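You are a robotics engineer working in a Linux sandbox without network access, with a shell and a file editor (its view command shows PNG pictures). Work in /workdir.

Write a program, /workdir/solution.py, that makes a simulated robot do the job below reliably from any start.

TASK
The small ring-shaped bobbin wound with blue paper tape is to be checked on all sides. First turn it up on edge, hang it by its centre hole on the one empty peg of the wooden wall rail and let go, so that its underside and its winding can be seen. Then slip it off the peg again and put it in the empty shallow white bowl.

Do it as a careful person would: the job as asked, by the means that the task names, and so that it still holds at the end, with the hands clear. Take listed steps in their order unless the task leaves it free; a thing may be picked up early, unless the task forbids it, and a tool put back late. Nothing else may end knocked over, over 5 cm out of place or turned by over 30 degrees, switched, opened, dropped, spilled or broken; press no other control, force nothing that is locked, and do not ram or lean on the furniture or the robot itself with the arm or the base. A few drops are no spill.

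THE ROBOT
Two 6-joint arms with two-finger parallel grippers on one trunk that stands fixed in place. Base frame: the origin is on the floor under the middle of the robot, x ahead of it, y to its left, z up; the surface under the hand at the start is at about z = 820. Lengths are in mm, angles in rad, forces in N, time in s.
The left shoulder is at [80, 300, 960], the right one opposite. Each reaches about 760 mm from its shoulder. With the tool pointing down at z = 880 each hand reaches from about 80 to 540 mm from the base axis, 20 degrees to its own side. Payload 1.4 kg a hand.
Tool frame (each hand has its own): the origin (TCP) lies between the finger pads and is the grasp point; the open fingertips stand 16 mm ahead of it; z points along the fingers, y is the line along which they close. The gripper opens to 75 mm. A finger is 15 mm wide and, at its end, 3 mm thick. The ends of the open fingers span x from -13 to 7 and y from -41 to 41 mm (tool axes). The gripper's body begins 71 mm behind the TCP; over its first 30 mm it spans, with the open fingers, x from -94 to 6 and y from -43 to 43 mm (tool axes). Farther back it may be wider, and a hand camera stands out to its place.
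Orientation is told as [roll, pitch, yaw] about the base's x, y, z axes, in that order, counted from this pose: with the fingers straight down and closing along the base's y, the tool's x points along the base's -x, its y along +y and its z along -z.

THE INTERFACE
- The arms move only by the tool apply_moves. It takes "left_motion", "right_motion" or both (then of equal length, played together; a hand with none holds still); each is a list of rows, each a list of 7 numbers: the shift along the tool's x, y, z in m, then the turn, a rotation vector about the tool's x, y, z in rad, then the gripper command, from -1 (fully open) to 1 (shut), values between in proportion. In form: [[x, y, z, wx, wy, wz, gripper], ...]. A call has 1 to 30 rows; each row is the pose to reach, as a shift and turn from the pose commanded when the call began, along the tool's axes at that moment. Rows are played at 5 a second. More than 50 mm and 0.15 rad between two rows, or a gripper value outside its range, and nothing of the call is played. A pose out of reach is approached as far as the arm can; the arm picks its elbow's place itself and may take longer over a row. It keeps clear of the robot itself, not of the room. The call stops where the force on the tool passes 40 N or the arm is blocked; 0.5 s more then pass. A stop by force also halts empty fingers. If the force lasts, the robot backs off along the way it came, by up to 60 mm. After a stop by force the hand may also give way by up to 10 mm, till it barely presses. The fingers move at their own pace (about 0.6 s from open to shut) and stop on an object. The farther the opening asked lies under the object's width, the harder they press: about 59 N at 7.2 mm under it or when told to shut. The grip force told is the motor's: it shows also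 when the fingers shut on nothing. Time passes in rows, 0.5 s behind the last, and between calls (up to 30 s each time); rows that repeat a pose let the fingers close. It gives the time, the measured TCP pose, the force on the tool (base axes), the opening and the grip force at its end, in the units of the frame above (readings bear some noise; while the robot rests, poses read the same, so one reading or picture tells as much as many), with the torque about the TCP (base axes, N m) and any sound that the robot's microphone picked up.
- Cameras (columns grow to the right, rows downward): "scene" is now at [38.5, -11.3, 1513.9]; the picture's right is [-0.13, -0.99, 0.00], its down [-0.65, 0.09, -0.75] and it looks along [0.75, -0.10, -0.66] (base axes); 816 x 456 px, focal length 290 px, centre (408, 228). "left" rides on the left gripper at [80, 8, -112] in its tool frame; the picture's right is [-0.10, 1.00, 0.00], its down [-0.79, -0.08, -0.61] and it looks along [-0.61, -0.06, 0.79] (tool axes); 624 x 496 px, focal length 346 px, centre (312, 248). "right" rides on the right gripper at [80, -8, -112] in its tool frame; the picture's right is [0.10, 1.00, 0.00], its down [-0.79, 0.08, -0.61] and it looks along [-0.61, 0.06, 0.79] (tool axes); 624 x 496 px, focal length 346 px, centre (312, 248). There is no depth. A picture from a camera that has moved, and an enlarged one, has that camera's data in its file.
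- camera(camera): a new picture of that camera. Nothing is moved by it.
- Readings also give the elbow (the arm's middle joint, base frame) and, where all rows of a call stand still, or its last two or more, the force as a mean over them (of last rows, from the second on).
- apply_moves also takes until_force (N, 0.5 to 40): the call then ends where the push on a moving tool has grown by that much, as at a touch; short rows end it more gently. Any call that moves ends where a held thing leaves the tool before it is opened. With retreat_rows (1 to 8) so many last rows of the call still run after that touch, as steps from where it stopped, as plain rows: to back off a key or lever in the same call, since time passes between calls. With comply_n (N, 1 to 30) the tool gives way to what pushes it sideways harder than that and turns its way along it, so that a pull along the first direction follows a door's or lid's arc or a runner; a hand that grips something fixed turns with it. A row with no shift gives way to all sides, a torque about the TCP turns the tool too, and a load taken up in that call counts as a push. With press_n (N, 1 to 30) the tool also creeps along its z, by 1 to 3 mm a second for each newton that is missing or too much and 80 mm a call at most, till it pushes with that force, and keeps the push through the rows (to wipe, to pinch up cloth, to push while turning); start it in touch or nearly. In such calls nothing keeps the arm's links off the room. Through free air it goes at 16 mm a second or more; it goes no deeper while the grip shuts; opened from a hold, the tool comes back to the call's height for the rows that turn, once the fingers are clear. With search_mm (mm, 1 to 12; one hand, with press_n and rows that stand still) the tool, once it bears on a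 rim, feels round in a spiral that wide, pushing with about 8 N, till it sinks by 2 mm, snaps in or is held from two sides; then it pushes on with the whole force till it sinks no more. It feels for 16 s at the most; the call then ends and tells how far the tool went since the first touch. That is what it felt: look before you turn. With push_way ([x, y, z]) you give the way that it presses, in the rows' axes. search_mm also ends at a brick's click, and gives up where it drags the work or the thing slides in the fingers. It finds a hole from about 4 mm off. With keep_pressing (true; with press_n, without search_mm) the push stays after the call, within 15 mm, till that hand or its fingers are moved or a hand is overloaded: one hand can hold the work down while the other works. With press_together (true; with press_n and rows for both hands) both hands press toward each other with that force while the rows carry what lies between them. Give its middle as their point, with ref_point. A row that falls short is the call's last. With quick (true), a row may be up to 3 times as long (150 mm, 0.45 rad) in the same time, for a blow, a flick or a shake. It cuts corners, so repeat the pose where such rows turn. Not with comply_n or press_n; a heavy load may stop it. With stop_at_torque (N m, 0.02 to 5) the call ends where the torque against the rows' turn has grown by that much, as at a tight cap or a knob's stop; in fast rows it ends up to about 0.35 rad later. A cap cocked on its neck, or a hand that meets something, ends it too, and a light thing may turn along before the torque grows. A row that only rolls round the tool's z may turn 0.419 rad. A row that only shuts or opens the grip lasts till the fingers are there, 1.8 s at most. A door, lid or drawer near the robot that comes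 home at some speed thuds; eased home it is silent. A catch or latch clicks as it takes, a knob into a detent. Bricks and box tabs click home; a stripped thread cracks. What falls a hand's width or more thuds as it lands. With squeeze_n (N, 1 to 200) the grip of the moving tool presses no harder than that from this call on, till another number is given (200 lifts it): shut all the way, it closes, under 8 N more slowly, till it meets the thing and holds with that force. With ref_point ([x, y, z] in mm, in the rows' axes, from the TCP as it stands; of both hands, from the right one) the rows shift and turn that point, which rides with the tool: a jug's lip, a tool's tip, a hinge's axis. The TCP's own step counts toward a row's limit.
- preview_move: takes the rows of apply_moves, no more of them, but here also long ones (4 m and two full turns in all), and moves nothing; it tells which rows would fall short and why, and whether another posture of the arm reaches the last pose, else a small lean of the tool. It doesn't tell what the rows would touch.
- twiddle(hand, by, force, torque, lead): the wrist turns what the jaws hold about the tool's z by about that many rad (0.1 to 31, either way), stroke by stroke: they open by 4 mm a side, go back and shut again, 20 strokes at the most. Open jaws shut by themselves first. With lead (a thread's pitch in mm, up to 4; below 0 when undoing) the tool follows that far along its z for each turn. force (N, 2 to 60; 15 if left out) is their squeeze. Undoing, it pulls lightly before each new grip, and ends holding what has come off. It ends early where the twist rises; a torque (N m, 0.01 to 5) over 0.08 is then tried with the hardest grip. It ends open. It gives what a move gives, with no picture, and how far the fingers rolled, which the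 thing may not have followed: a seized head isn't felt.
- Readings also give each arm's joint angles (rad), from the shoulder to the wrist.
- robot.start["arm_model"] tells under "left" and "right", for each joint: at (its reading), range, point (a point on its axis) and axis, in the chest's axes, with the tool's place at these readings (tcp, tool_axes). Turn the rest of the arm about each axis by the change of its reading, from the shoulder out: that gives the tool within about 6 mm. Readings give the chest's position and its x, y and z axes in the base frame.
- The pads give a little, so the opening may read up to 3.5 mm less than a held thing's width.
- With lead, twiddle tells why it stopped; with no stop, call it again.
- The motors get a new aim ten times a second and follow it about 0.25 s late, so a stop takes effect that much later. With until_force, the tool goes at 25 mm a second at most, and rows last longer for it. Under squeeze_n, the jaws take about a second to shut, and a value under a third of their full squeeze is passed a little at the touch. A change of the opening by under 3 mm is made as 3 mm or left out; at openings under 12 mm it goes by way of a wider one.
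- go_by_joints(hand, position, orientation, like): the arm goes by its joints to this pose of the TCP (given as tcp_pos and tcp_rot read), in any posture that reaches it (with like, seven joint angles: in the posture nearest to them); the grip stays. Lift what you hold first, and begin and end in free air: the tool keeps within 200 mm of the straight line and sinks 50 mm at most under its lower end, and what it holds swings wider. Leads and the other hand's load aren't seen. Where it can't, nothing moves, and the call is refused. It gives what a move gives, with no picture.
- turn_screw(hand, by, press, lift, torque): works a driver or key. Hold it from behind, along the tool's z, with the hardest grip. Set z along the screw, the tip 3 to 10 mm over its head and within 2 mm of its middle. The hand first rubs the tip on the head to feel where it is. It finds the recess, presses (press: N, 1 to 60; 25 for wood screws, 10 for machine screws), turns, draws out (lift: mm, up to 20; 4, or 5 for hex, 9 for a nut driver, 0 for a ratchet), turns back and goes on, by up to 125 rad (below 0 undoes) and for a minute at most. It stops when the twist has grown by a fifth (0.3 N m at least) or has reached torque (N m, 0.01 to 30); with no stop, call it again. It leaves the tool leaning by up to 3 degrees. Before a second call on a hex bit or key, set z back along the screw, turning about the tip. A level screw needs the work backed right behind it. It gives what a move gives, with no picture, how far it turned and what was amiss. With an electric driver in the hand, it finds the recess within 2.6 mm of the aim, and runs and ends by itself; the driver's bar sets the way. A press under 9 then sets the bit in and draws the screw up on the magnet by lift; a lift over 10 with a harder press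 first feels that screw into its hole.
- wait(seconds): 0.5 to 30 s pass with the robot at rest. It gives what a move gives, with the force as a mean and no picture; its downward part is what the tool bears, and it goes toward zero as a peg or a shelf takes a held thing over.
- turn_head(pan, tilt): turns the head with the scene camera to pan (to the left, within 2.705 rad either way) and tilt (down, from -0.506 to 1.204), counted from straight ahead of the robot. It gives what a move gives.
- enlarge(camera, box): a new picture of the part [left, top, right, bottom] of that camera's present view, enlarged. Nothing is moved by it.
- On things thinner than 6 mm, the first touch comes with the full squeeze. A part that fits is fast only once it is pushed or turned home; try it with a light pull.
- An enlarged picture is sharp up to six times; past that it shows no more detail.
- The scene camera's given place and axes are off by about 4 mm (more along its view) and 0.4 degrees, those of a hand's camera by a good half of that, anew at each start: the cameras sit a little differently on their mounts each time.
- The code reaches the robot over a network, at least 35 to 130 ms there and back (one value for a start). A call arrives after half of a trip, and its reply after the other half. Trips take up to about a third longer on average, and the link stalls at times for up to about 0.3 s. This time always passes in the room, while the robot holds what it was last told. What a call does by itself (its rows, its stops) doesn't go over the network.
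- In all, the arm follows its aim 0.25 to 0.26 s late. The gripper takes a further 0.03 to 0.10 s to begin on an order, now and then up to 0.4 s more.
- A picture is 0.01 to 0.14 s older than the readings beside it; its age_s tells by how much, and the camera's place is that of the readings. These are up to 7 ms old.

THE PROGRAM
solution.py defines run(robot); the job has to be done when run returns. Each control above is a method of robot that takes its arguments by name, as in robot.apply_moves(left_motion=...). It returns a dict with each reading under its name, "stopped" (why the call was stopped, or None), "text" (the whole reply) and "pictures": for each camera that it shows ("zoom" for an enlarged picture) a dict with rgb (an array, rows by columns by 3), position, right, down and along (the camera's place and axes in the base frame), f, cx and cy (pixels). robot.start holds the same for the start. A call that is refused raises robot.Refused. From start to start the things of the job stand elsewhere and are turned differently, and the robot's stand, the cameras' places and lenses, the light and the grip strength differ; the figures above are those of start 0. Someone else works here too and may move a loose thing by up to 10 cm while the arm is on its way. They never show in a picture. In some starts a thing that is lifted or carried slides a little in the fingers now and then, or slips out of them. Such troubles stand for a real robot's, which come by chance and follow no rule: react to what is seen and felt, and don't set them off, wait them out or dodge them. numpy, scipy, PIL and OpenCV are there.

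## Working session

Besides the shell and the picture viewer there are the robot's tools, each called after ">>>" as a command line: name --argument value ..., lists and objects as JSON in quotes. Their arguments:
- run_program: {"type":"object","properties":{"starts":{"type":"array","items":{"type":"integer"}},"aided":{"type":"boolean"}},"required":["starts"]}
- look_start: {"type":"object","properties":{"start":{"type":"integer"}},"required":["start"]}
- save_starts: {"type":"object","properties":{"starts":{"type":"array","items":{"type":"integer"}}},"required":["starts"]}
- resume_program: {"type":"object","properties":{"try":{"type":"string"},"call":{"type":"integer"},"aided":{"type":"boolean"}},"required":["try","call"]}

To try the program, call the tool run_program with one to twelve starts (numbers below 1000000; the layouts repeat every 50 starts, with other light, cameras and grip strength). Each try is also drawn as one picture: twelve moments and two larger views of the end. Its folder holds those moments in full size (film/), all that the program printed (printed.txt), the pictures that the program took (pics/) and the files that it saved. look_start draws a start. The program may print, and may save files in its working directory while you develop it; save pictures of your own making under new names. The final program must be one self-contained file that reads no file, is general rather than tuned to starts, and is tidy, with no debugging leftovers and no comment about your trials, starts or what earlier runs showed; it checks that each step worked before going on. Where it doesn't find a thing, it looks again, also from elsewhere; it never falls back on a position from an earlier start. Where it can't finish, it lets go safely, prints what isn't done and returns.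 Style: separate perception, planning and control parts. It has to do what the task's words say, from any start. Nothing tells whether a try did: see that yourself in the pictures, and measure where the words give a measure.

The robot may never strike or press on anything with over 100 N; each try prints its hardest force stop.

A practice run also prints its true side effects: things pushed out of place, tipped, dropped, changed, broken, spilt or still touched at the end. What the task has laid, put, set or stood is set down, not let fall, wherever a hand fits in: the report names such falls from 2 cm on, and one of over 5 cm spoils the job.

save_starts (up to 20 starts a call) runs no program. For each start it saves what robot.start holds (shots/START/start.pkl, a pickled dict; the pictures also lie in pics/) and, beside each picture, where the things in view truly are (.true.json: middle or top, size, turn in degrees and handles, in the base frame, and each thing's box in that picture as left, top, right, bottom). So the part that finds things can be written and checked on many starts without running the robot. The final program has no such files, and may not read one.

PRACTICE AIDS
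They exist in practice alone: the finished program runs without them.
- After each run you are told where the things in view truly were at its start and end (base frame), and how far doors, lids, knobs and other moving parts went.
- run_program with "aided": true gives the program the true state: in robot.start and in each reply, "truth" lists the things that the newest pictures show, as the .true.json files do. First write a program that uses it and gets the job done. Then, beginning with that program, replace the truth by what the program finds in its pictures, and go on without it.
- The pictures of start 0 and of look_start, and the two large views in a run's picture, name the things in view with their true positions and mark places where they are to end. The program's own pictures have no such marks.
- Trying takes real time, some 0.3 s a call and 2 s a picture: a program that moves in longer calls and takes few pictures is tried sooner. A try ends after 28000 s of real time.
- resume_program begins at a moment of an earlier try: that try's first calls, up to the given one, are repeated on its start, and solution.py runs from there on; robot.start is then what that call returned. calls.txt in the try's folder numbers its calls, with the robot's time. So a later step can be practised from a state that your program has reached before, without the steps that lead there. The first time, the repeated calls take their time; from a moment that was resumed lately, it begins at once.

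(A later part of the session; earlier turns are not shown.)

>>> run_program --starts '[100,151,202,253,305,356,408,459,513,567,618,674]'

```text
start 100: the program ran to its end; ended at 121 s after 80 calls; force stops 0; side effects: none; picture: runs/018_start100/film.png
truly, at the start (base frame, mm): paper tape roll middle [435.0, 49.0, 827.0], turned -68.0 degrees; fourth tape peg top [700.0, 295.0, 1119.0], turned -90.0 degrees; bead dish top [509.0, -128.0, 827.0], turned -38.0 degrees; stirring stick middle [347.0, -295.0, 821.0], turned -6.0 degrees; paint cup middle [367.0, -220.0, 851.0], turned -90.0 degrees; yellow card leaf middle [315.0, 303.0, 764.0], turned to 158.0 degrees (shut 180.0, open 0.0); folded card middle [315.0, 300.0, 750.0], turned -95.0 degrees; cotton rag middle [443.0, -477.0, 821.0], its own corners [[336.0, -380.0, 821.0], [344.0, -578.0, 821.0], [543.0, -570.0, 821.0], [535.0, -373.0, 821.0]], 100% lying open; green card leaf middle [310.0, 428.0, 764.0], turned to 158.0 degrees (shut 180.0, open 0.0); folded card middle [310.0, 425.0, 750.0], turned -87.0 degrees; bead dish middle [509.0, -128.0, 842.0], turned -38.0 degrees; seal embosser ram middle [596.0, 275.0, 771.0], slid to 0.0 (shut 0.0, open 6.0); water jug middle [623.0, -339.0, 883.0], turned 70.0 degrees; seal embosser lever middle [641.0, 273.0, 819.0], turned to -0.0 degrees (shut 0.0, open 24.0); seal embosser middle [615.0, 274.0, 776.0], turned -93.0 degrees; top right craft chest drawer middle [442.0, -409.0, 661.0], slid to 0.0 (shut 0.0, open 343.0)
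truly, at the end (base frame, mm): paper tape roll middle [507.0, -127.0, 834.0], turned -75.0 degrees; fourth tape peg top [700.0, 295.0, 1119.0], turned -90.0 degrees; bead dish top [509.0, -128.0, 827.0], turned -38.0 degrees; stirring stick middle [347.0, -295.0, 821.0], turned -6.0 degrees; paint cup middle [367.0, -220.0, 851.0], turned -90.0 degrees; cotton rag middle [443.0, -477.0, 821.0], its own corners [[336.0, -380.0, 821.0], [344.0, -578.0, 821.0], [543.0, -570.0, 821.0], [535.0, -373.0, 821.0]], 100% lying open; bead dish middle [509.0, -128.0, 842.0], turned -38.0 degrees; yellow card leaf middle [315.0, 303.0, 764.0], turned to 158.0 degrees (shut 180.0, open 0.0); water jug middle [623.0, -339.0, 883.0], turned 70.0 degrees; folded card middle [315.0, 300.0, 750.0], turned -95.0 degrees; green card leaf middle [310.0, 428.0, 764.0], turned to 158.0 degrees (shut 180.0, open 0.0); top right craft chest drawer middle [442.0, -409.0, 661.0], slid to 0.0 (shut 0.0, open 343.0); folded card middle [310.0, 425.0, 750.0], turned -87.0 degrees; glue bottle middle [650.0, -180.0, 894.0], turned -82.0 degrees; seal embosser lever middle [641.0, 273.0, 819.0], turned to -0.0 degrees (shut 0.0, open 24.0); lid middle [650.0, -180.0, 963.0], turned -82.0 degrees
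truly, parts that move: yellow card leaf turns from 180 (shut) to 0 (open) degrees: 158 at the start, 158 to 158 on the way, 158 at the end; green card leaf turns from 180 (shut) to 0 (open) degrees: 158 at the start, 158 to 158 on the way, 158 at the end; seal embosser ram slides from 0 (shut) to 6 (open) mm: 0 at the start, 0 to 0 on the way, 0 at the end; seal embosser lever turns from 0 (shut) to 24 (open) degrees: -0 at the start, -0 to -0 on the way, -0 at the end; top right craft chest drawer slides from 0 (shut) to 343 (open) mm: 0 at the start, 0 to 0 on the way, 0 at the end; top left craft chest drawer slides from 0 (shut) to 343 (open) mm: 0 at the start, 0 to 0 on the way, 0 at the end; corner rounder lever turns from 0 (shut) to 24 (open) degrees: -0 at the start, -0 to -0 on the way, -0 at the end
Done: the bobbin has hung on the peg and now lies in the bowl.
real 209 cpu 31

start 151: the program ran to its end; ended at 112 s after 73 calls; force stops 0; side effects: none; picture: runs/018_start151/film.png
truly, at the start (base frame, mm): paper tape roll middle [443.0, 164.0, 827.0], turned -51.0 degrees; fourth tape peg top [800.0, 345.0, 1119.0], turned -90.0 degrees; bead dish top [546.0, -31.0, 827.0], turned 117.0 degrees; stirring stick middle [448.0, -245.0, 821.0], turned -6.0 degrees; yellow card leaf middle [415.0, 353.0, 764.0], turned to 158.0 degrees (shut 180.0, open 0.0); folded card middle [415.0, 350.0, 750.0], turned -95.0 degrees; paint cup middle [468.0, -170.0, 851.0], turned -90.0 degrees; card tag middle [260.0, 350.0, 750.0], turned -81.0 degrees; cotton rag middle [543.0, -427.0, 821.0], its own corners [[436.0, -330.0, 821.0], [444.0, -528.0, 821.0], [643.0, -520.0, 821.0], [635.0, -323.0, 821.0]], 100% lying open; green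 card leaf middle [410.0, 478.0, 764.0], turned to 158.0 degrees (shut 180.0, open 0.0); folded card middle [410.0, 475.0, 750.0], turned -87.0 degrees; card tag middle [270.0, 435.0, 750.0], turned -94.0 degrees; top right craft chest drawer middle [542.0, -359.0, 661.0], slid to 0.0 (shut 0.0, open 343.0); card tag middle [265.0, 515.0, 750.0], turned -84.0 degrees; bead dish middle [546.0, -31.0, 842.0], turned 117.0 degrees; seal embosser ram middle [696.0, 325.0, 771.0], slid to 0.0 (shut 0.0, open 6.0)
truly, at the end (base frame, mm): paper tape roll middle [545.0, -29.0, 834.0], turned -73.0 degrees; fourth tape peg top [800.0, 345.0, 1119.0], turned -90.0 degrees; bead dish top [546.0, -31.0, 827.0], turned 117.0 degrees; stirring stick middle [448.0, -245.0, 821.0], turned -6.0 degrees; paint cup middle [468.0, -170.0, 851.0], turned -90.0 degrees; cotton rag middle [543.0, -427.0, 821.0], its own corners [[436.0, -330.0, 821.0], [444.0, -528.0, 821.0], [643.0, -520.0, 821.0], [635.0, -323.0, 821.0]], 100% lying open; yellow card leaf middle [415.0, 353.0, 764.0], turned to 158.0 degrees (shut 180.0, open 0.0); folded card middle [415.0, 350.0, 750.0], turned -95.0 degrees; green card leaf middle [410.0, 478.0, 764.0], turned to 158.0 degrees (shut 180.0, open 0.0); card tag middle [260.0, 350.0, 750.0], turned -81.0 degrees; folded card middle [410.0, 475.0, 750.0], turned -87.0 degrees; top right craft chest drawer middle [542.0, -359.0, 661.0], slid to 0.0 (shut 0.0, open 343.0); card tag middle [270.0, 435.0, 750.0], turned -94.0 degrees; bead dish middle [546.0, -31.0, 842.0], turned 117.0 degrees; card tag middle [265.0, 515.0, 750.0], turned -84.0 degrees; water jug middle [723.0, -289.0, 883.0], turned 70.0 degrees
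truly, parts that move: yellow card leaf turns from 180 (shut) to 0 (open) degrees: 158 at the start, 158 to 158 on the way, 158 at the end; green card leaf turns from 180 (shut) to 0 (open) degrees: 158 at the start, 158 to 158 on the way, 158 at the end; top right craft chest drawer slides from 0 (shut) to 343 (open) mm: 0 at the start, 0 to 0 on the way, 0 at the end; seal embosser ram slides from 0 (shut) to 6 (open) mm: 0 at the start, 0 to 0 on the way, 0 at the end; top left craft chest drawer slides from 0 (shut) to 343 (open) mm: 0 at the start, 0 to 0 on the way, 0 at the end; seal embosser lever turns from 0 (shut) to 24 (open) degrees: -0 at the start, -0 to -0 on the way, -0 at the end; corner rounder lever turns from 0 (shut) to 24 (open) degrees: -0 at the start, -0 to -0 on the way, -0 at the end
Done: the bobbin has hung on the peg and now lies in the bowl.
real 196 cpu 33

start 202: the program ran to its end; ended at 109 s after 73 calls; force stops 0; side effects: none; picture: runs/018_start202/film.png
truly, at the start (base frame, mm): paper tape roll middle [376.0, 126.0, 827.0], turned 157.0 degrees; fourth tape peg top [750.0, 395.0, 1119.0], turned -90.0 degrees; bead dish top [501.0, 12.0, 827.0], turned -109.0 degrees; cotton rag middle [493.0, -377.0, 821.0], its own corners [[386.0, -280.0, 821.0], [394.0, -478.0, 821.0], [593.0, -470.0, 821.0], [585.0, -273.0, 821.0]], 100% lying open; stirring stick middle [491.0, -195.0, 821.0], turned -6.0 degrees; yellow card leaf middle [365.0, 403.0, 764.0], turned to 158.0 degrees (shut 180.0, open 0.0); folded card middle [365.0, 400.0, 750.0], turned -95.0 degrees; paint cup middle [511.0, -120.0, 851.0], turned -90.0 degrees; top right craft chest drawer middle [492.0, -309.0, 661.0], slid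 to 0.0 (shut 0.0, open 343.0); card tag middle [210.0, 400.0, 750.0], turned -81.0 degrees; green card leaf middle [360.0, 528.0, 764.0], turned to 158.0 degrees (shut 180.0, open 0.0); folded card middle [360.0, 525.0, 750.0], turned -87.0 degrees; seal embosser ram middle [646.0, 375.0, 771.0], slid to 0.0 (shut 0.0, open 6.0); card tag middle [220.0, 485.0, 750.0], turned -94.0 degrees; water jug middle [673.0, -239.0, 883.0], turned 70.0 degrees; seal embosser middle [665.0, 374.0, 776.0], turned -93.0 degrees
truly, at the end (base frame, mm): paper tape roll middle [499.0, 13.0, 834.0], turned 151.0 degrees; fourth tape peg top [750.0, 395.0, 1119.0], turned -90.0 degrees; bead dish top [501.0, 12.0, 827.0], turned -109.0 degrees; cotton rag middle [493.0, -377.0, 821.0], its own corners [[386.0, -280.0, 821.0], [394.0, -478.0, 821.0], [593.0, -470.0, 821.0], [585.0, -273.0, 821.0]], 100% lying open; stirring stick middle [491.0, -195.0, 821.0], turned -6.0 degrees; paint cup middle [511.0, -120.0, 851.0], turned -90.0 degrees; yellow card leaf middle [365.0, 403.0, 764.0], turned to 158.0 degrees (shut 180.0, open 0.0); folded card middle [365.0, 400.0, 750.0], turned -95.0 degrees; top right craft chest drawer middle [492.0, -309.0, 661.0], slid to 0.0 (shut 0.0, open 343.0); water jug middle [673.0, -239.0, 883.0], turned 70.0 degrees; green card leaf middle [360.0, 528.0, 764.0], turned to 158.0 degrees (shut 180.0, open 0.0); folded card middle [360.0, 525.0, 750.0], turned -87.0 degrees; card tag middle [210.0, 400.0, 750.0], turned -81.0 degrees; sponge middle [700.0, -420.0, 836.0]; card tag middle [220.0, 485.0, 750.0], turned -94.0 degrees; bead dish middle [501.0, 12.0, 842.0], turned -109.0 degrees
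truly, parts that move: yellow card leaf turns from 180 (shut) to 0 (open) degrees: 158 at the start, 158 to 158 on the way, 158 at the end; top right craft chest drawer slides from 0 (shut) to 343 (open) mm: 0 at the start, 0 to 0 on the way, 0 at the end; green card leaf turns from 180 (shut) to 0 (open) degrees: 158 at the start, 158 to 158 on the way, 158 at the end; seal embosser ram slides from 0 (shut) to 6 (open) mm: 0 at the start, 0 to 0 on the way, 0 at the end; seal embosser lever turns from 0 (shut) to 24 (open) degrees: -0 at the start, -0 to -0 on the way, -0 at the end; top left craft chest drawer slides from 0 (shut) to 343 (open) mm: 0 at the start, 0 to 0 on the way, 0 at the end; corner rounder lever turns from 0 (shut) to 24 (open) degrees: -0 at the start, -0 to -0 on the way, -0 at the end
Done: the bobbin has hung on the peg and now lies in the bowl.
real 196 cpu 29

start 253: the program ran to its end; ended at 117 s after 75 calls; force stops 0; side effects: none; picture: runs/018_start253/film.png
truly, at the start (base frame, mm): paper tape roll middle [469.0, 87.0, 827.0], turned 112.0 degrees; fourth tape peg top [750.0, 345.0, 1119.0], turned -90.0 degrees; bead dish top [422.0, -24.0, 827.0], turned -171.0 degrees; stirring stick middle [498.0, -245.0, 821.0], turned -6.0 degrees; yellow card leaf middle [365.0, 353.0, 764.0], turned to 158.0 degrees (shut 180.0, open 0.0); folded card middle [365.0, 350.0, 750.0], turned -95.0 degrees; cotton rag middle [493.0, -427.0, 821.0], its own corners [[386.0, -330.0, 821.0], [394.0, -528.0, 821.0], [593.0, -520.0, 821.0], [585.0, -323.0, 821.0]], 100% lying open; paint cup middle [518.0, -170.0, 851.0], turned -90.0 degrees; green card leaf middle [360.0, 478.0, 764.0], turned to 158.0 degrees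 (shut 180.0, open 0.0); folded card middle [360.0, 475.0, 750.0], turned -87.0 degrees; card tag middle [210.0, 350.0, 750.0], turned -81.0 degrees; top right craft chest drawer middle [492.0, -359.0, 661.0], slid to 0.0 (shut 0.0, open 343.0); card tag middle [220.0, 435.0, 750.0], turned -94.0 degrees; seal embosser ram middle [646.0, 325.0, 771.0], slid to 0.0 (shut 0.0, open 6.0); water jug middle [673.0, -289.0, 883.0], turned 70.0 degrees; bead dish middle [422.0, -24.0, 842.0], turned -171.0 degrees
truly, at the end (base frame, mm): paper tape roll middle [421.0, -22.0, 834.0], turned 103.0 degrees; fourth tape peg top [750.0, 345.0, 1119.0], turned -90.0 degrees; bead dish top [422.0, -24.0, 827.0], turned -171.0 degrees; stirring stick middle [498.0, -245.0, 821.0], turned -6.0 degrees; cotton rag middle [493.0, -427.0, 821.0], its own corners [[386.0, -330.0, 821.0], [394.0, -528.0, 821.0], [593.0, -520.0, 821.0], [585.0, -323.0, 821.0]], 100% lying open; paint cup middle [518.0, -170.0, 851.0], turned -90.0 degrees; yellow card leaf middle [365.0, 353.0, 764.0], turned to 158.0 degrees (shut 180.0, open 0.0); folded card middle [365.0, 350.0, 750.0], turned -95.0 degrees; top right craft chest drawer middle [492.0, -359.0, 661.0], slid to 0.0 (shut 0.0, open 343.0); green card leaf middle [360.0, 478.0, 764.0], turned to 158.0 degrees (shut 180.0, open 0.0); folded card middle [360.0, 475.0, 750.0], turned -87.0 degrees; water jug middle [673.0, -289.0, 883.0], turned 70.0 degrees; bead dish middle [422.0, -24.0, 842.0], turned -171.0 degrees; card tag middle [210.0, 350.0, 750.0], turned -81.0 degrees; card tag middle [220.0, 435.0, 750.0], turned -94.0 degrees; seal embosser lever middle [691.0, 323.0, 819.0], turned to -0.0 degrees (shut 0.0, open 24.0)
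truly, parts that move: yellow card leaf turns from 180 (shut) to 0 (open) degrees: 158 at the start, 158 to 158 on the way, 158 at the end; green card leaf turns from 180 (shut) to 0 (open) degrees: 158 at the start, 158 to 158 on the way, 158 at the end; top right craft chest drawer slides from 0 (shut) to 343 (open) mm: 0 at the start, 0 to 0 on the way, 0 at the end; seal embosser ram slides from 0 (shut) to 6 (open) mm: 0 at the start, 0 to 0 on the way, 0 at the end; seal embosser lever turns from 0 (shut) to 24 (open) degrees: -0 at the start, -0 to -0 on the way, -0 at the end; top left craft chest drawer slides from 0 (shut) to 343 (open) mm: 0 at the start, 0 to 0 on the way, 0 at the end; mister button slides from 0 (shut) to 7 (open) mm: -0 at the start, -0 to -0 on the way, -0 at the end; corner rounder lever turns from 0 (shut) to 24 (open) degrees: -0 at the start, -0 to -0 on the way, -0 at the end
Done: the bobbin has hung on the peg and now lies in the bowl.
real 205 cpu 29

start 305: the program ran to its end; ended at 118 s after 80 calls; force stops 0; side effects: none; picture: runs/018_start305/film.png
truly, at the start (base frame, mm): paper tape roll middle [452.0, 162.0, 827.0], turned -90.0 degrees; fourth tape peg top [750.0, 345.0, 1119.0], turned -90.0 degrees; bead dish top [400.0, 6.0, 827.0], turned 175.0 degrees; stirring stick middle [460.0, -221.0, 821.0], turned -6.0 degrees; yellow card leaf middle [365.0, 353.0, 764.0], turned to 158.0 degrees (shut 180.0, open 0.0); folded card middle [365.0, 350.0, 750.0], turned -95.0 degrees; cotton rag middle [493.0, -427.0, 821.0], its own corners [[386.0, -330.0, 821.0], [394.0, -528.0, 821.0], [593.0, -520.0, 821.0], [585.0, -323.0, 821.0]], 100% lying open; paint cup middle [480.0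, -146.0, 851.0], turned -90.0 degrees; green card leaf middle [360.0, 478.0, 764.0], turned to 158.0 degrees (shut 180.0, open 0.0); folded card middle [360.0, 475.0, 750.0], turned -87.0 degrees; card tag middle [210.0, 350.0, 750.0], turned -81.0 degrees; top right craft chest drawer middle [492.0, -359.0, 661.0], slid to 0.0 (shut 0.0, open 343.0); card tag middle [220.0, 435.0, 750.0], turned -94.0 degrees; seal embosser ram middle [646.0, 325.0, 771.0], slid to 0.0 (shut 0.0, open 6.0); water jug middle [673.0, -289.0, 883.0], turned 70.0 degrees; bead dish middle [400.0, 6.0, 842.0], turned 175.0 degrees
truly, at the end (base frame, mm): paper tape roll middle [398.0, 8.0, 834.0], turned -108.0 degrees; fourth tape peg top [750.0, 345.0, 1119.0], turned -90.0 degrees; bead dish top [400.0, 6.0, 827.0], turned 175.0 degrees; stirring stick middle [460.0, -221.0, 821.0], turned -6.0 degrees; cotton rag middle [493.0, -427.0, 821.0], its own corners [[386.0, -330.0, 821.0], [394.0, -528.0, 821.0], [593.0, -520.0, 821.0], [585.0, -323.0, 821.0]], 100% lying open; paint cup middle [480.0, -146.0, 851.0], turned -90.0 degrees; yellow card leaf middle [365.0, 353.0, 764.0], turned to 158.0 degrees (shut 180.0, open 0.0); folded card middle [365.0, 350.0, 750.0], turned -95.0 degrees; top right craft chest drawer middle [492.0, -359.0, 661.0], slid to 0.0 (shut 0.0, open 343.0); green card leaf middle [360.0, 478.0, 764.0], turned to 158.0 degrees (shut 180.0, open 0.0); folded card middle [360.0, 475.0, 750.0], turned -87.0 degrees; water jug middle [673.0, -289.0, 883.0], turned 70.0 degrees; card tag middle [210.0, 350.0, 750.0], turned -81.0 degrees; bead dish middle [400.0, 6.0, 842.0], turned 175.0 degrees; card tag middle [220.0, 435.0, 750.0], turned -94.0 degrees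; seal embosser lever middle [691.0, 323.0, 819.0], turned to -0.0 degrees (shut 0.0, open 24.0)
truly, parts that move: yellow card leaf turns from 180 (shut) to 0 (open) degrees: 158 at the start, 158 to 158 on the way, 158 at the end; green card leaf turns from 180 (shut) to 0 (open) degrees: 158 at the start, 158 to 158 on the way, 158 at the end; top right craft chest drawer slides from 0 (shut) to 343 (open) mm: 0 at the start, 0 to 0 on the way, 0 at the end; seal embosser ram slides from 0 (shut) to 6 (open) mm: 0 at the start, 0 to 0 on the way, 0 at the end; seal embosser lever turns from 0 (shut) to 24 (open) degrees: -0 at the start, -0 to -0 on the way, -0 at the end; top left craft chest drawer slides from 0 (shut) to 343 (open) mm: 0 at the start, 0 to 0 on the way, 0 at the end; corner rounder lever turns from 0 (shut) to 24 (open) degrees: -0 at the start, -0 to -0 on the way, -0 at the end; mister button slides from 0 (shut) to 7 (open) mm: -0 at the start, -0 to -0 on the way, -0 at the end
Done: the bobbin has hung on the peg and now lies in the bowl.
real 214 cpu 31

start 356: the program ran to its end; ended at 105 s after 70 calls; force stops 0; side effects: none; picture: runs/018_start356/film.png
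truly, at the start (base frame, mm): paper tape roll middle [319.0, 107.0, 827.0], turned -87.0 degrees; fourth tape peg top [700.0, 345.0, 1119.0], turned -90.0 degrees; bead dish top [476.0, 35.0, 827.0], turned 23.0 degrees; stirring stick middle [460.0, -245.0, 821.0], turned -6.0 degrees; cotton rag middle [443.0, -427.0, 821.0], its own corners [[336.0, -330.0, 821.0], [344.0, -528.0, 821.0], [543.0, -520.0, 821.0], [535.0, -323.0, 821.0]], 100% lying open; yellow card leaf middle [315.0, 353.0, 764.0], turned to 158.0 degrees (shut 180.0, open 0.0); paint cup middle [480.0, -170.0, 851.0], turned -90.0 degrees; folded card middle [315.0, 350.0, 750.0], turned -95.0 degrees; seal embosser ram middle [596.0, 325.0, 771.0], slid to 0.0 (shut 0.0, open 6.0); water jug middle [623.0, -289.0, 883.0], turned 70.0 degrees; green card leaf middle [310.0, 478.0, 764.0], turned to 158.0 degrees (shut 180.0, open 0.0); top right craft chest drawer middle [442.0, -359.0, 661.0], slid to 0.0 (shut 0.0, open 343.0); folded card middle [310.0, 475.0, 750.0], turned -87.0 degrees; seal embosser lever middle [641.0, 323.0, 819.0], turned to -0.0 degrees (shut 0.0, open 24.0); seal embosser middle [615.0, 324.0, 776.0], turned -93.0 degrees; card tag middle [160.0, 350.0, 750.0], turned -81.0 degrees
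truly, at the end (base frame, mm): paper tape roll middle [474.0, 36.0, 834.0], turned -84.0 degrees; fourth tape peg top [700.0, 345.0, 1119.0], turned -90.0 degrees; bead dish top [475.0, 35.0, 827.0], turned 23.0 degrees; stirring stick middle [460.0, -245.0, 821.0], turned -6.0 degrees; cotton rag middle [443.0, -427.0, 821.0], its own corners [[336.0, -330.0, 821.0], [344.0, -528.0, 821.0], [543.0, -520.0, 821.0], [535.0, -323.0, 821.0]], 100% lying open; paint cup middle [480.0, -170.0, 851.0], turned -90.0 degrees; water jug middle [623.0, -289.0, 883.0], turned 70.0 degrees; yellow card leaf middle [315.0, 353.0, 764.0], turned to 158.0 degrees (shut 180.0, open 0.0); top right craft chest drawer middle [442.0, -359.0, 661.0], slid to 0.0 (shut 0.0, open 343.0); folded card middle [315.0, 350.0, 750.0], turned -95.0 degrees; green card leaf middle [310.0, 478.0, 764.0], turned to 158.0 degrees (shut 180.0, open 0.0); folded card middle [310.0, 475.0, 750.0], turned -87.0 degrees; seal embosser lever middle [641.0, 323.0, 819.0], turned to -0.0 degrees (shut 0.0, open 24.0); water mister middle [680.0, -370.0, 878.0], turned -90.0 degrees; mister pump head middle [680.0, -370.0, 884.0], turned -90.0 degrees; mister button middle [680.0, -370.0, 953.0], slid to -0.0 (shut 0.0, open 7.0)
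truly, parts that move: yellow card leaf turns from 180 (shut) to 0 (open) degrees: 158 at the start, 158 to 158 on the way, 158 at the end; seal embosser ram slides from 0 (shut) to 6 (open) mm: 0 at the start, 0 to 0 on the way, 0 at the end; green card leaf turns from 180 (shut) to 0 (open) degrees: 158 at the start, 158 to 158 on the way, 158 at the end; top right craft chest drawer slides from 0 (shut) to 343 (open) mm: 0 at the start, 0 to 0 on the way, 0 at the end; seal embosser lever turns from 0 (shut) to 24 (open) degrees: -0 at the start, -0 to -0 on the way, -0 at the end; mister button slides from 0 (shut) to 7 (open) mm: -0 at the start, -0 to -0 on the way, -0 at the end; top left craft chest drawer slides from 0 (shut) to 343 (open) mm: 0 at the start, 0 to 0 on the way, 0 at the end; corner rounder lever turns from 0 (shut) to 24 (open) degrees: -0 at the start, -0 to -0 on the way, -0 at the end
Done: the bobbin has hung on the peg and now lies in the bowl.
real 192 cpu 28

start 408: the program ran to its end; ended at 111 s after 72 calls; force stops 0; side effects: none; picture: runs/018_start408/film.png
truly, at the start (base frame, mm): paper tape roll middle [491.0, 81.0, 827.0], turned -112.0 degrees; fourth tape peg top [700.0, 295.0, 1119.0], turned -90.0 degrees; bead dish top [417.0, -88.0, 827.0], turned -141.0 degrees; stirring stick middle [457.0, -295.0, 821.0], turned -6.0 degrees; paint cup middle [477.0, -220.0, 851.0], turned -90.0 degrees; yellow card leaf middle [315.0, 303.0, 764.0], turned to 158.0 degrees (shut 180.0, open 0.0); folded card middle [315.0, 300.0, 750.0], turned -95.0 degrees; cotton rag middle [443.0, -477.0, 821.0], its own corners [[336.0, -380.0, 821.0], [344.0, -578.0, 821.0], [543.0, -570.0, 821.0],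 [535.0, -373.0, 821.0]], 100% lying open; green card leaf middle [310.0, 428.0, 764.0], turned to 158.0 degrees (shut 180.0, open 0.0); folded card middle [310.0, 425.0, 750.0], turned -87.0 degrees; bead dish middle [417.0, -88.0, 842.0], turned -141.0 degrees; water jug middle [623.0, -339.0, 883.0], turned 70.0 degrees; seal embosser ram middle [596.0, 275.0, 771.0], slid to 0.0 (shut 0.0, open 6.0); top right craft chest drawer middle [442.0, -409.0, 661.0], slid to 0.0 (shut 0.0, open 343.0); seal embosser lever middle [641.0, 273.0, 819.0], turned to -0.0 degrees (shut 0.0, open 24.0); seal embosser middle [615.0, 274.0, 776.0], turned -93.0 degrees
truly, at the end (base frame, mm): paper tape roll middle [412.0, -89.0, 834.0], turned -127.0 degrees; fourth tape peg top [700.0, 295.0, 1119.0], turned -90.0 degrees; bead dish top [415.0, -89.0, 827.0], turned -140.0 degrees; stirring stick middle [457.0, -295.0, 821.0], turned -6.0 degrees; paint cup middle [477.0, -220.0, 851.0], turned -90.0 degrees; cotton rag middle [443.0, -477.0, 821.0], its own corners [[336.0, -380.0, 821.0], [344.0, -578.0, 821.0], [543.0, -570.0, 821.0], [535.0, -373.0, 821.0]], 100% lying open; bead dish middle [415.0, -89.0, 842.0], turned -140.0 degrees; water jug middle [623.0, -339.0, 883.0], turned 70.0 degrees; yellow card leaf middle [315.0, 303.0, 764.0], turned to 158.0 degrees (shut 180.0, open 0.0); folded card middle [315.0, 300.0, 750.0], turned -95.0 degrees; top right craft chest drawer middle [442.0, -409.0, 661.0], slid to 0.0 (shut 0.0, open 343.0); green card leaf middle [310.0, 428.0, 764.0], turned to 158.0 degrees (shut 180.0, open 0.0); folded card middle [310.0, 425.0, 750.0], turned -87.0 degrees; glue bottle middle [650.0, -180.0, 894.0], turned -82.0 degrees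; lid middle [650.0, -180.0, 963.0], turned -82.0 degrees; seal embosser lever middle [641.0, 273.0, 819.0], turned to -0.0 degrees (shut 0.0, open 24.0)
truly, parts that move: yellow card leaf turns from 180 (shut) to 0 (open) degrees: 158 at the start, 158 to 158 on the way, 158 at the end; green card leaf turns from 180 (shut) to 0 (open) degrees: 158 at the start, 158 to 158 on the way, 158 at the end; seal embosser ram slides from 0 (shut) to 6 (open) mm: 0 at the start, 0 to 0 on the way, 0 at the end; top right craft chest drawer slides from 0 (shut) to 343 (open) mm: 0 at the start, 0 to 0 on the way, 0 at the end; seal embosser lever turns from 0 (shut) to 24 (open) degrees: -0 at the start, -0 to -0 on the way, -0 at the end; top left craft chest drawer slides from 0 (shut) to 343 (open) mm: 0 at the start, 0 to 0 on the way, 0 at the end; corner rounder lever turns from 0 (shut) to 24 (open) degrees: -0 at the start, -0 to -0 on the way, -0 at the end
Done: the bobbin has hung on the peg and now lies in the bowl.
real 193 cpu 28

start 459: the program ran to its end; ended at 110 s after 72 calls; force stops 0; side effects: none; picture: runs/018_start459/film.png
truly, at the start (base frame, mm): paper tape roll middle [498.0, 186.0, 827.0], turned 11.0 degrees; fourth tape peg top [750.0, 395.0, 1119.0], turned -90.0 degrees; bead dish top [453.0, 53.0, 827.0], turned -59.0 degrees; cotton rag middle [493.0, -377.0, 821.0], its own corners [[386.0, -280.0, 821.0], [394.0, -478.0, 821.0], [593.0, -470.0, 821.0], [585.0, -273.0, 821.0]], 100% lying open; yellow card leaf middle [365.0, 403.0, 764.0], turned to 158.0 degrees (shut 180.0, open 0.0); stirring stick middle [460.0, -164.0, 821.0], turned -6.0 degrees; folded card middle [365.0, 400.0, 750.0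], turned -95.0 degrees; paint cup middle [480.0, -89.0, 851.0], turned -90.0 degrees; top right craft chest drawer middle [492.0, -309.0, 661.0], slid to 0.0 (shut 0.0, open 343.0); card tag middle [210.0, 400.0, 750.0], turned -81.0 degrees; green card leaf middle [360.0, 528.0, 764.0], turned to 158.0 degrees (shut 180.0, open 0.0); bead dish middle [453.0, 53.0, 842.0], turned -59.0 degrees; folded card middle [360.0, 525.0, 750.0], turned -87.0 degrees; seal embosser ram middle [646.0, 375.0, 771.0], slid to 0.0 (shut 0.0, open 6.0); card tag middle [220.0, 485.0, 750.0], turned -94.0 degrees; water jug middle [673.0, -239.0, 883.0], turned 70.0 degrees
truly, at the end (base frame, mm): paper tape roll middle [452.0, 53.0, 834.0], turned -6.0 degrees; fourth tape peg top [750.0, 395.0, 1119.0], turned -90.0 degrees; bead dish top [453.0, 53.0, 827.0], turned -59.0 degrees; cotton rag middle [493.0, -377.0, 821.0], its own corners [[386.0, -280.0, 821.0], [394.0, -478.0, 821.0], [593.0, -470.0, 821.0], [585.0, -273.0, 821.0]], 100% lying open; stirring stick middle [460.0, -164.0, 821.0], turned -6.0 degrees; paint cup middle [480.0, -89.0, 851.0], turned -90.0 degrees; yellow card leaf middle [365.0, 403.0, 764.0], turned to 158.0 degrees (shut 180.0, open 0.0); folded card middle [365.0, 400.0, 750.0], turned -95.0 degrees; top right craft chest drawer middle [492.0, -309.0, 661.0], slid to 0.0 (shut 0.0, open 343.0); water jug middle [673.0, -239.0, 883.0], turned 70.0 degrees; green card leaf middle [360.0, 528.0, 764.0], turned to 158.0 degrees (shut 180.0, open 0.0); bead dish middle [453.0, 53.0, 842.0], turned -59.0 degrees; folded card middle [360.0, 525.0, 750.0], turned -87.0 degrees; card tag middle [210.0, 400.0, 750.0], turned -81.0 degrees; sponge middle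 [700.0, -420.0, 836.0]; water mister middle [730.0, -320.0, 878.0], turned -90.0 degrees
truly, parts that move: yellow card leaf turns from 180 (shut) to 0 (open) degrees: 158 at the start, 158 to 158 on the way, 158 at the end; top right craft chest drawer slides from 0 (shut) to 343 (open) mm: 0 at the start, 0 to 0 on the way, 0 at the end; green card leaf turns from 180 (shut) to 0 (open) degrees: 158 at the start, 158 to 158 on the way, 158 at the end; seal embosser ram slides from 0 (shut) to 6 (open) mm: 0 at the start, 0 to 0 on the way, 0 at the end; seal embosser lever turns from 0 (shut) to 24 (open) degrees: -0 at the start, -0 to -0 on the way, -0 at the end; top left craft chest drawer slides from 0 (shut) to 343 (open) mm: 0 at the start, 0 to 0 on the way, 0 at the end; mister button slides from 0 (shut) to 7 (open) mm: -0 at the start, -0 to -0 on the way, -0 at the end; corner rounder lever turns from 0 (shut) to 24 (open) degrees: -0 at the start, -0 to -0 on the way, -0 at the end
Done: the bobbin has hung on the peg and now lies in the bowl.
real 192 cpu 28

start 513: the program ran to its end; ended at 122 s after 82 calls; force stops 0; side effects: none; picture: runs/018_start513/film.png
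truly, at the start (base frame, mm): paper tape roll middle [575.0, 151.0, 827.0], turned -121.0 degrees; fourth tape peg top [800.0, 345.0, 1119.0], turned -90.0 degrees; bead dish top [617.0, 2.0, 827.0], turned -168.0 degrees; yellow card leaf middle [415.0, 353.0, 764.0], turned to 158.0 degrees (shut 180.0, open 0.0); folded card middle [415.0, 350.0, 750.0], turned -95.0 degrees; stirring stick middle [510.0, -212.0, 821.0], turned -6.0 degrees; card tag middle [260.0, 350.0, 750.0], turned -81.0 degrees; cotton rag middle [543.0, -427.0, 821.0], its own corners [[436.0, -330.0, 821.0], [444.0, -528.0, 821.0], [643.0, -520.0, 821.0], [635.0, -323.0, 821.0]], 100% lying open; green card leaf middle [410.0, 478.0, 764.0], turned to 158.0 degrees (shut 180.0, open 0.0); paint cup middle [530.0, -137.0, 851.0], turned -90.0 degrees; folded card middle [410.0, 475.0, 750.0], turned -87.0 degrees; card tag middle [270.0, 435.0, 750.0], turned -94.0 degrees; top right craft chest drawer middle [542.0, -359.0, 661.0], slid to 0.0 (shut 0.0, open 343.0); card tag middle [265.0, 515.0, 750.0], turned -84.0 degrees; ink pad lid middle [485.0, 585.0, 762.0], turned -78.0 degrees; seal embosser ram middle [696.0, 325.0, 771.0], slid to 0.0 (shut 0.0, open 6.0)
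truly, at the end (base frame, mm): paper tape roll middle [614.0, 3.0, 834.0], turned -126.0 degrees; fourth tape peg top [800.0, 345.0, 1119.0], turned -90.0 degrees; bead dish top [616.0, 3.0, 827.0], turned -168.0 degrees; stirring stick middle [510.0, -212.0, 821.0], turned -6.0 degrees; cotton rag middle [543.0, -427.0, 821.0], its own corners [[436.0, -330.0, 821.0], [444.0, -528.0, 821.0], [643.0, -520.0, 821.0], [635.0, -323.0, 821.0]], 100% lying open; paint cup middle [530.0, -137.0, 851.0], turned -90.0 degrees; yellow card leaf middle [415.0, 353.0, 764.0], turned to 158.0 degrees (shut 180.0, open 0.0); folded card middle [415.0, 350.0, 750.0], turned -95.0 degrees; top right craft chest drawer middle [542.0, -359.0, 661.0], slid to 0.0 (shut 0.0, open 343.0); green card leaf middle [410.0, 478.0, 764.0], turned to 158.0 degrees (shut 180.0, open 0.0); card tag middle [260.0, 350.0, 750.0], turned -81.0 degrees; folded card middle [410.0, 475.0, 750.0], turned -87.0 degrees; card tag middle [270.0, 435.0, 750.0], turned -94.0 degrees; water jug middle [723.0, -289.0, 883.0], turned 70.0 degrees; card tag middle [265.0, 515.0, 750.0], turned -84.0 degrees; ink pad lid middle [485.0, 585.0, 762.0], turned -78.0 degrees
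truly, parts that move: yellow card leaf turns from 180 (shut) to 0 (open) degrees: 158 at the start, 158 to 158 on the way, 158 at the end; green card leaf turns from 180 (shut) to 0 (open) degrees: 158 at the start, 158 to 158 on the way, 158 at the end; top right craft chest drawer slides from 0 (shut) to 343 (open) mm: 0 at the start, 0 to 0 on the way, 0 at the end; seal embosser ram slides from 0 (shut) to 6 (open) mm: 0 at the start, 0 to 0 on the way, 0 at the end; seal embosser lever turns from 0 (shut) to 24 (open) degrees: -0 at the start, -0 to -0 on the way, -0 at the end; top left craft chest drawer slides from 0 (shut) to 343 (open) mm: 0 at the start, 0 to 0 on the way, 0 at the end; corner rounder lever turns from 0 (shut) to 24 (open) degrees: -0 at the start, -0 to -0 on the way, -0 at the end
Done: the bobbin has hung on the peg and now lies in the bowl.
real 209 cpu 31

start 567: the program ran to its end; ended at 112 s after 74 calls; force stops 0; side effects: none; picture: runs/018_start567/film.png
truly, at the start (base frame, mm): paper tape roll middle [468.0, 121.0, 827.0], turned 164.0 degrees; fourth tape peg top [700.0, 395.0, 1119.0], turned -90.0 degrees; bead dish top [440.0, 2.0, 827.0], turned -90.0 degrees; cotton rag middle [443.0, -377.0, 821.0], its own corners [[336.0, -280.0, 821.0], [344.0, -478.0, 821.0], [543.0, -470.0, 821.0], [535.0, -273.0, 821.0]], 100% lying open; stirring stick middle [434.0, -195.0, 821.0], turned -6.0 degrees; yellow card leaf middle [315.0, 403.0, 764.0], turned to 158.0 degrees (shut 180.0, open 0.0); folded card middle [315.0, 400.0, 750.0], turned -95.0 degrees; paint cup middle [454.0, -120.0, 851.0], turned -90.0 degrees; top right craft chest drawer middle [442.0, -309.0, 661.0], slid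 to 0.0 (shut 0.0, open 343.0); seal embosser ram middle [596.0, 375.0, 771.0], slid to 0.0 (shut 0.0, open 6.0); water jug middle [623.0, -239.0, 883.0], turned 70.0 degrees; seal embosser lever middle [641.0, 373.0, 819.0], turned to -0.0 degrees (shut 0.0, open 24.0); seal embosser middle [615.0, 374.0, 776.0], turned -93.0 degrees; folded card middle [310.0, 525.0, 750.0], turned -87.0 degrees; sponge middle [650.0, -420.0, 836.0]; water mister middle [680.0, -320.0, 878.0], turned -90.0 degrees
truly, at the end (base frame, mm): paper tape roll middle [439.0, 6.0, 834.0], turned 147.0 degrees; fourth tape peg top [700.0, 395.0, 1119.0], turned -90.0 degrees; bead dish top [440.0, 3.0, 827.0], turned -90.0 degrees; cotton rag middle [443.0, -377.0, 821.0], its own corners [[336.0, -280.0, 821.0], [344.0, -478.0, 821.0], [543.0, -470.0, 821.0], [535.0, -273.0, 821.0]], 100% lying open; stirring stick middle [434.0, -195.0, 821.0], turned -6.0 degrees; paint cup middle [454.0, -120.0, 851.0], turned -90.0 degrees; top right craft chest drawer middle [442.0, -309.0, 661.0], slid to 0.0 (shut 0.0, open 343.0); yellow card leaf middle [315.0, 403.0, 764.0], turned to 158.0 degrees (shut 180.0, open 0.0); water jug middle [623.0, -239.0, 883.0], turned 70.0 degrees; folded card middle [315.0, 400.0, 750.0], turned -95.0 degrees; sponge middle [650.0, -420.0, 836.0]; water mister middle [680.0, -320.0, 878.0], turned -90.0 degrees; mister pump head middle [680.0, -320.0, 884.0], turned -90.0 degrees; mister button middle [680.0, -320.0, 953.0], slid to -0.0 (shut 0.0, open 7.0); seal embosser lever middle [641.0, 373.0, 819.0], turned to -0.0 degrees (shut 0.0, open 24.0); green card leaf middle [310.0, 528.0, 764.0], turned to 158.0 degrees (shut 180.0, open 0.0)
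truly, parts that move: yellow card leaf turns from 180 (shut) to 0 (open) degrees: 158 at the start, 158 to 158 on the way, 158 at the end; top right craft chest drawer slides from 0 (shut) to 343 (open) mm: 0 at the start, 0 to 0 on the way, 0 at the end; seal embosser ram slides from 0 (shut) to 6 (open) mm: 0 at the start, 0 to 0 on the way, 0 at the end; seal embosser lever turns from 0 (shut) to 24 (open) degrees: -0 at the start, -0 to -0 on the way, -0 at the end; green card leaf turns from 180 (shut) to 0 (open) degrees: 158 at the start, 158 to 158 on the way, 158 at the end; top left craft chest drawer slides from 0 (shut) to 343 (open) mm: 0 at the start, 0 to 0 on the way, 0 at the end; corner rounder lever turns from 0 (shut) to 24 (open) degrees: -0 at the start, -0 to -0 on the way, -0 at the end; mister button slides from 0 (shut) to 7 (open) mm: -0 at the start, -0 to -0 on the way, -0 at the end
Done: the bobbin has hung on the peg and now lies in the bowl.
real 199 cpu 29

start 618: the program ran to its end; ended at 114 s after 73 calls; force stops 0; side effects: none; picture: runs/018_start618/film.png
truly, at the start (base frame, mm): paper tape roll middle [515.0, 194.0, 827.0], turned 98.0 degrees; fourth tape peg top [700.0, 395.0, 1119.0], turned -90.0 degrees; bead dish top [488.0, 2.0, 827.0], turned -115.0 degrees; stirring stick middle [410.0, -230.0, 821.0], turned -6.0 degrees; cotton rag middle [443.0, -377.0, 821.0], its own corners [[336.0, -280.0, 821.0], [344.0, -478.0, 821.0], [543.0, -470.0, 821.0], [535.0, -273.0, 821.0]], 100% lying open; paint cup middle [430.0, -155.0, 851.0], turned -90.0 degrees; yellow card leaf middle [315.0, 403.0, 764.0], turned to 158.0 degrees (shut 180.0, open 0.0); folded card middle [315.0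, 400.0, 750.0], turned -95.0 degrees; top right craft chest drawer middle [442.0, -309.0, 661.0], slid to 0.0 (shut 0.0, open 343.0); water jug middle [623.0, -239.0, 883.0], turned 70.0 degrees; seal embosser ram middle [596.0, 375.0, 771.0], slid to 0.0 (shut 0.0, open 6.0); seal embosser lever middle [641.0, 373.0, 819.0], turned to -0.0 degrees (shut 0.0, open 24.0); seal embosser middle [615.0, 374.0, 776.0], turned -93.0 degrees; green card leaf middle [310.0, 528.0, 764.0], turned to 158.0 degrees (shut 180.0, open 0.0); folded card middle [310.0, 525.0, 750.0], turned -87.0 degrees; water mister middle [680.0, -320.0, 878.0], turned -90.0 degrees
truly, at the end (base frame, mm): paper tape roll middle [487.0, 4.0, 834.0], turned 75.0 degrees; fourth tape peg top [700.0, 395.0, 1119.0], turned -90.0 degrees; bead dish top [488.0, 2.0, 827.0], turned -115.0 degrees; stirring stick middle [410.0, -230.0, 821.0], turned -6.0 degrees; cotton rag middle [443.0, -377.0, 821.0], its own corners [[336.0, -280.0, 821.0], [344.0, -478.0, 821.0], [543.0, -470.0, 821.0], [535.0, -273.0, 821.0]], 100% lying open; paint cup middle [430.0, -155.0, 851.0], turned -90.0 degrees; top right craft chest drawer middle [442.0, -309.0, 661.0], slid to 0.0 (shut 0.0, open 343.0); water jug middle [623.0, -239.0, 883.0], turned 70.0 degrees; yellow card leaf middle [315.0, 403.0, 764.0], turned to 158.0 degrees (shut 180.0, open 0.0); folded card middle [315.0, 400.0, 750.0], turned -95.0 degrees; water mister middle [680.0, -320.0, 878.0], turned -90.0 degrees; sponge middle [650.0, -420.0, 836.0]; mister pump head middle [680.0, -320.0, 884.0], turned -90.0 degrees; mister button middle [680.0, -320.0, 953.0], slid to -0.0 (shut 0.0, open 7.0); seal embosser lever middle [641.0, 373.0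, 819.0], turned to -0.0 degrees (shut 0.0, open 24.0); bead dish middle [488.0, 2.0, 842.0], turned -115.0 degrees
truly, parts that move: yellow card leaf turns from 180 (shut) to 0 (open) degrees: 158 at the start, 158 to 158 on the way, 158 at the end; top right craft chest drawer slides from 0 (shut) to 343 (open) mm: 0 at the start, 0 to 0 on the way, 0 at the end; seal embosser ram slides from 0 (shut) to 6 (open) mm: 0 at the start, 0 to 0 on the way, 0 at the end; seal embosser lever turns from 0 (shut) to 24 (open) degrees: -0 at the start, -0 to -0 on the way, -0 at the end; green card leaf turns from 180 (shut) to 0 (open) degrees: 158 at the start, 158 to 158 on the way, 158 at the end; mister button slides from 0 (shut) to 7 (open) mm: -0 at the start, -0 to -0 on the way, -0 at the end; top left craft chest drawer slides from 0 (shut) to 343 (open) mm: 0 at the start, 0 to 0 on the way, 0 at the end; corner rounder lever turns from 0 (shut) to 24 (open) degrees: -0 at the start, -0 to -0 on the way, -0 at the end
Done: the bobbin has hung on the peg and now lies in the bowl.
real 196 cpu 27

start 674: the program ran to its end; ended at 117 s after 75 calls; force stops 0; side effects: none; picture: runs/018_start674/film.png
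truly, at the start (base frame, mm): paper tape roll middle [568.0, 156.0, 827.0], turned -28.0 degrees; fourth tape peg top [750.0, 345.0, 1119.0], turned -90.0 degrees; bead dish top [459.0, 23.0, 827.0], turned -148.0 degrees; yellow card leaf middle [365.0, 353.0, 764.0], turned to 158.0 degrees (shut 180.0, open 0.0); stirring stick middle [460.0, -194.0, 821.0], turned -6.0 degrees; folded card middle [365.0, 350.0, 750.0], turned -95.0 degrees; cotton rag middle [493.0, -427.0, 821.0], its own corners [[386.0, -330.0, 821.0], [394.0, -528.0, 821.0], [593.0, -520.0, 821.0], [585.0, -323.0, 821.0]], 100% lying open; paint cup middle [480.0, -119.0, 851.0], turned -90.0 degrees; green card leaf middle [360.0, 478.0, 764.0], turned to 158.0 degrees (shut 180.0, open 0.0); folded card middle [360.0, 475.0, 750.0], turned -87.0 degrees; card tag middle [210.0, 350.0, 750.0], turned -81.0 degrees; top right craft chest drawer middle [492.0, -359.0, 661.0], slid to 0.0 (shut 0.0, open 343.0); card tag middle [220.0, 435.0, 750.0], turned -94.0 degrees; seal embosser ram middle [646.0, 325.0, 771.0], slid to 0.0 (shut 0.0, open 6.0); water jug middle [673.0, -289.0, 883.0], turned 70.0 degrees; bead dish middle [459.0, 23.0, 842.0], turned -148.0 degrees
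truly, at the end (base frame, mm): paper tape roll middle [456.0, 20.0, 834.0], turned -50.0 degrees; fourth tape peg top [750.0, 345.0, 1119.0], turned -90.0 degrees; bead dish top [458.0, 22.0, 827.0], turned -148.0 degrees; stirring stick middle [460.0, -194.0, 821.0], turned -6.0 degrees; cotton rag middle [493.0, -427.0, 821.0], its own corners [[386.0, -330.0, 821.0], [394.0, -528.0, 821.0], [593.0, -520.0, 821.0], [585.0, -323.0, 821.0]], 100% lying open; paint cup middle [480.0, -119.0, 851.0], turned -90.0 degrees; yellow card leaf middle [365.0, 353.0, 764.0], turned to 158.0 degrees (shut 180.0, open 0.0); folded card middle [365.0, 350.0, 750.0], turned -95.0 degrees; top right craft chest drawer middle [492.0, -359.0, 661.0], slid to 0.0 (shut 0.0, open 343.0); green card leaf middle [360.0, 478.0, 764.0], turned to 158.0 degrees (shut 180.0, open 0.0); folded card middle [360.0, 475.0, 750.0], turned -87.0 degrees; water jug middle [673.0, -289.0, 883.0], turned 70.0 degrees; card tag middle [210.0, 350.0, 750.0], turned -81.0 degrees; card tag middle [220.0, 435.0, 750.0], turned -94.0 degrees; seal embosser lever middle [691.0, 323.0, 819.0], turned to -0.0 degrees (shut 0.0, open 24.0); bead dish middle [458.0, 22.0, 842.0], turned -148.0 degrees
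truly, parts that move: yellow card leaf turns from 180 (shut) to 0 (open) degrees: 158 at the start, 158 to 158 on the way, 158 at the end; green card leaf turns from 180 (shut) to 0 (open) degrees: 158 at the start, 158 to 158 on the way, 158 at the end; top right craft chest drawer slides from 0 (shut) to 343 (open) mm: 0 at the start, 0 to 0 on the way, 0 at the end; seal embosser ram slides from 0 (shut) to 6 (open) mm: 0 at the start, 0 to 0 on the way, 0 at the end; seal embosser lever turns from 0 (shut) to 24 (open) degrees: -0 at the start, -0 to -0 on the way, -0 at the end; top left craft chest drawer slides from 0 (shut) to 343 (open) mm: 0 at the start, 0 to 0 on the way, 0 at the end; corner rounder lever turns from 0 (shut) to 24 (open) degrees: -0 at the start, -0 to -0 on the way, -0 at the end
Done: the bobbin has hung on the peg and now lies in the bowl.
real 200 cpu 29
```

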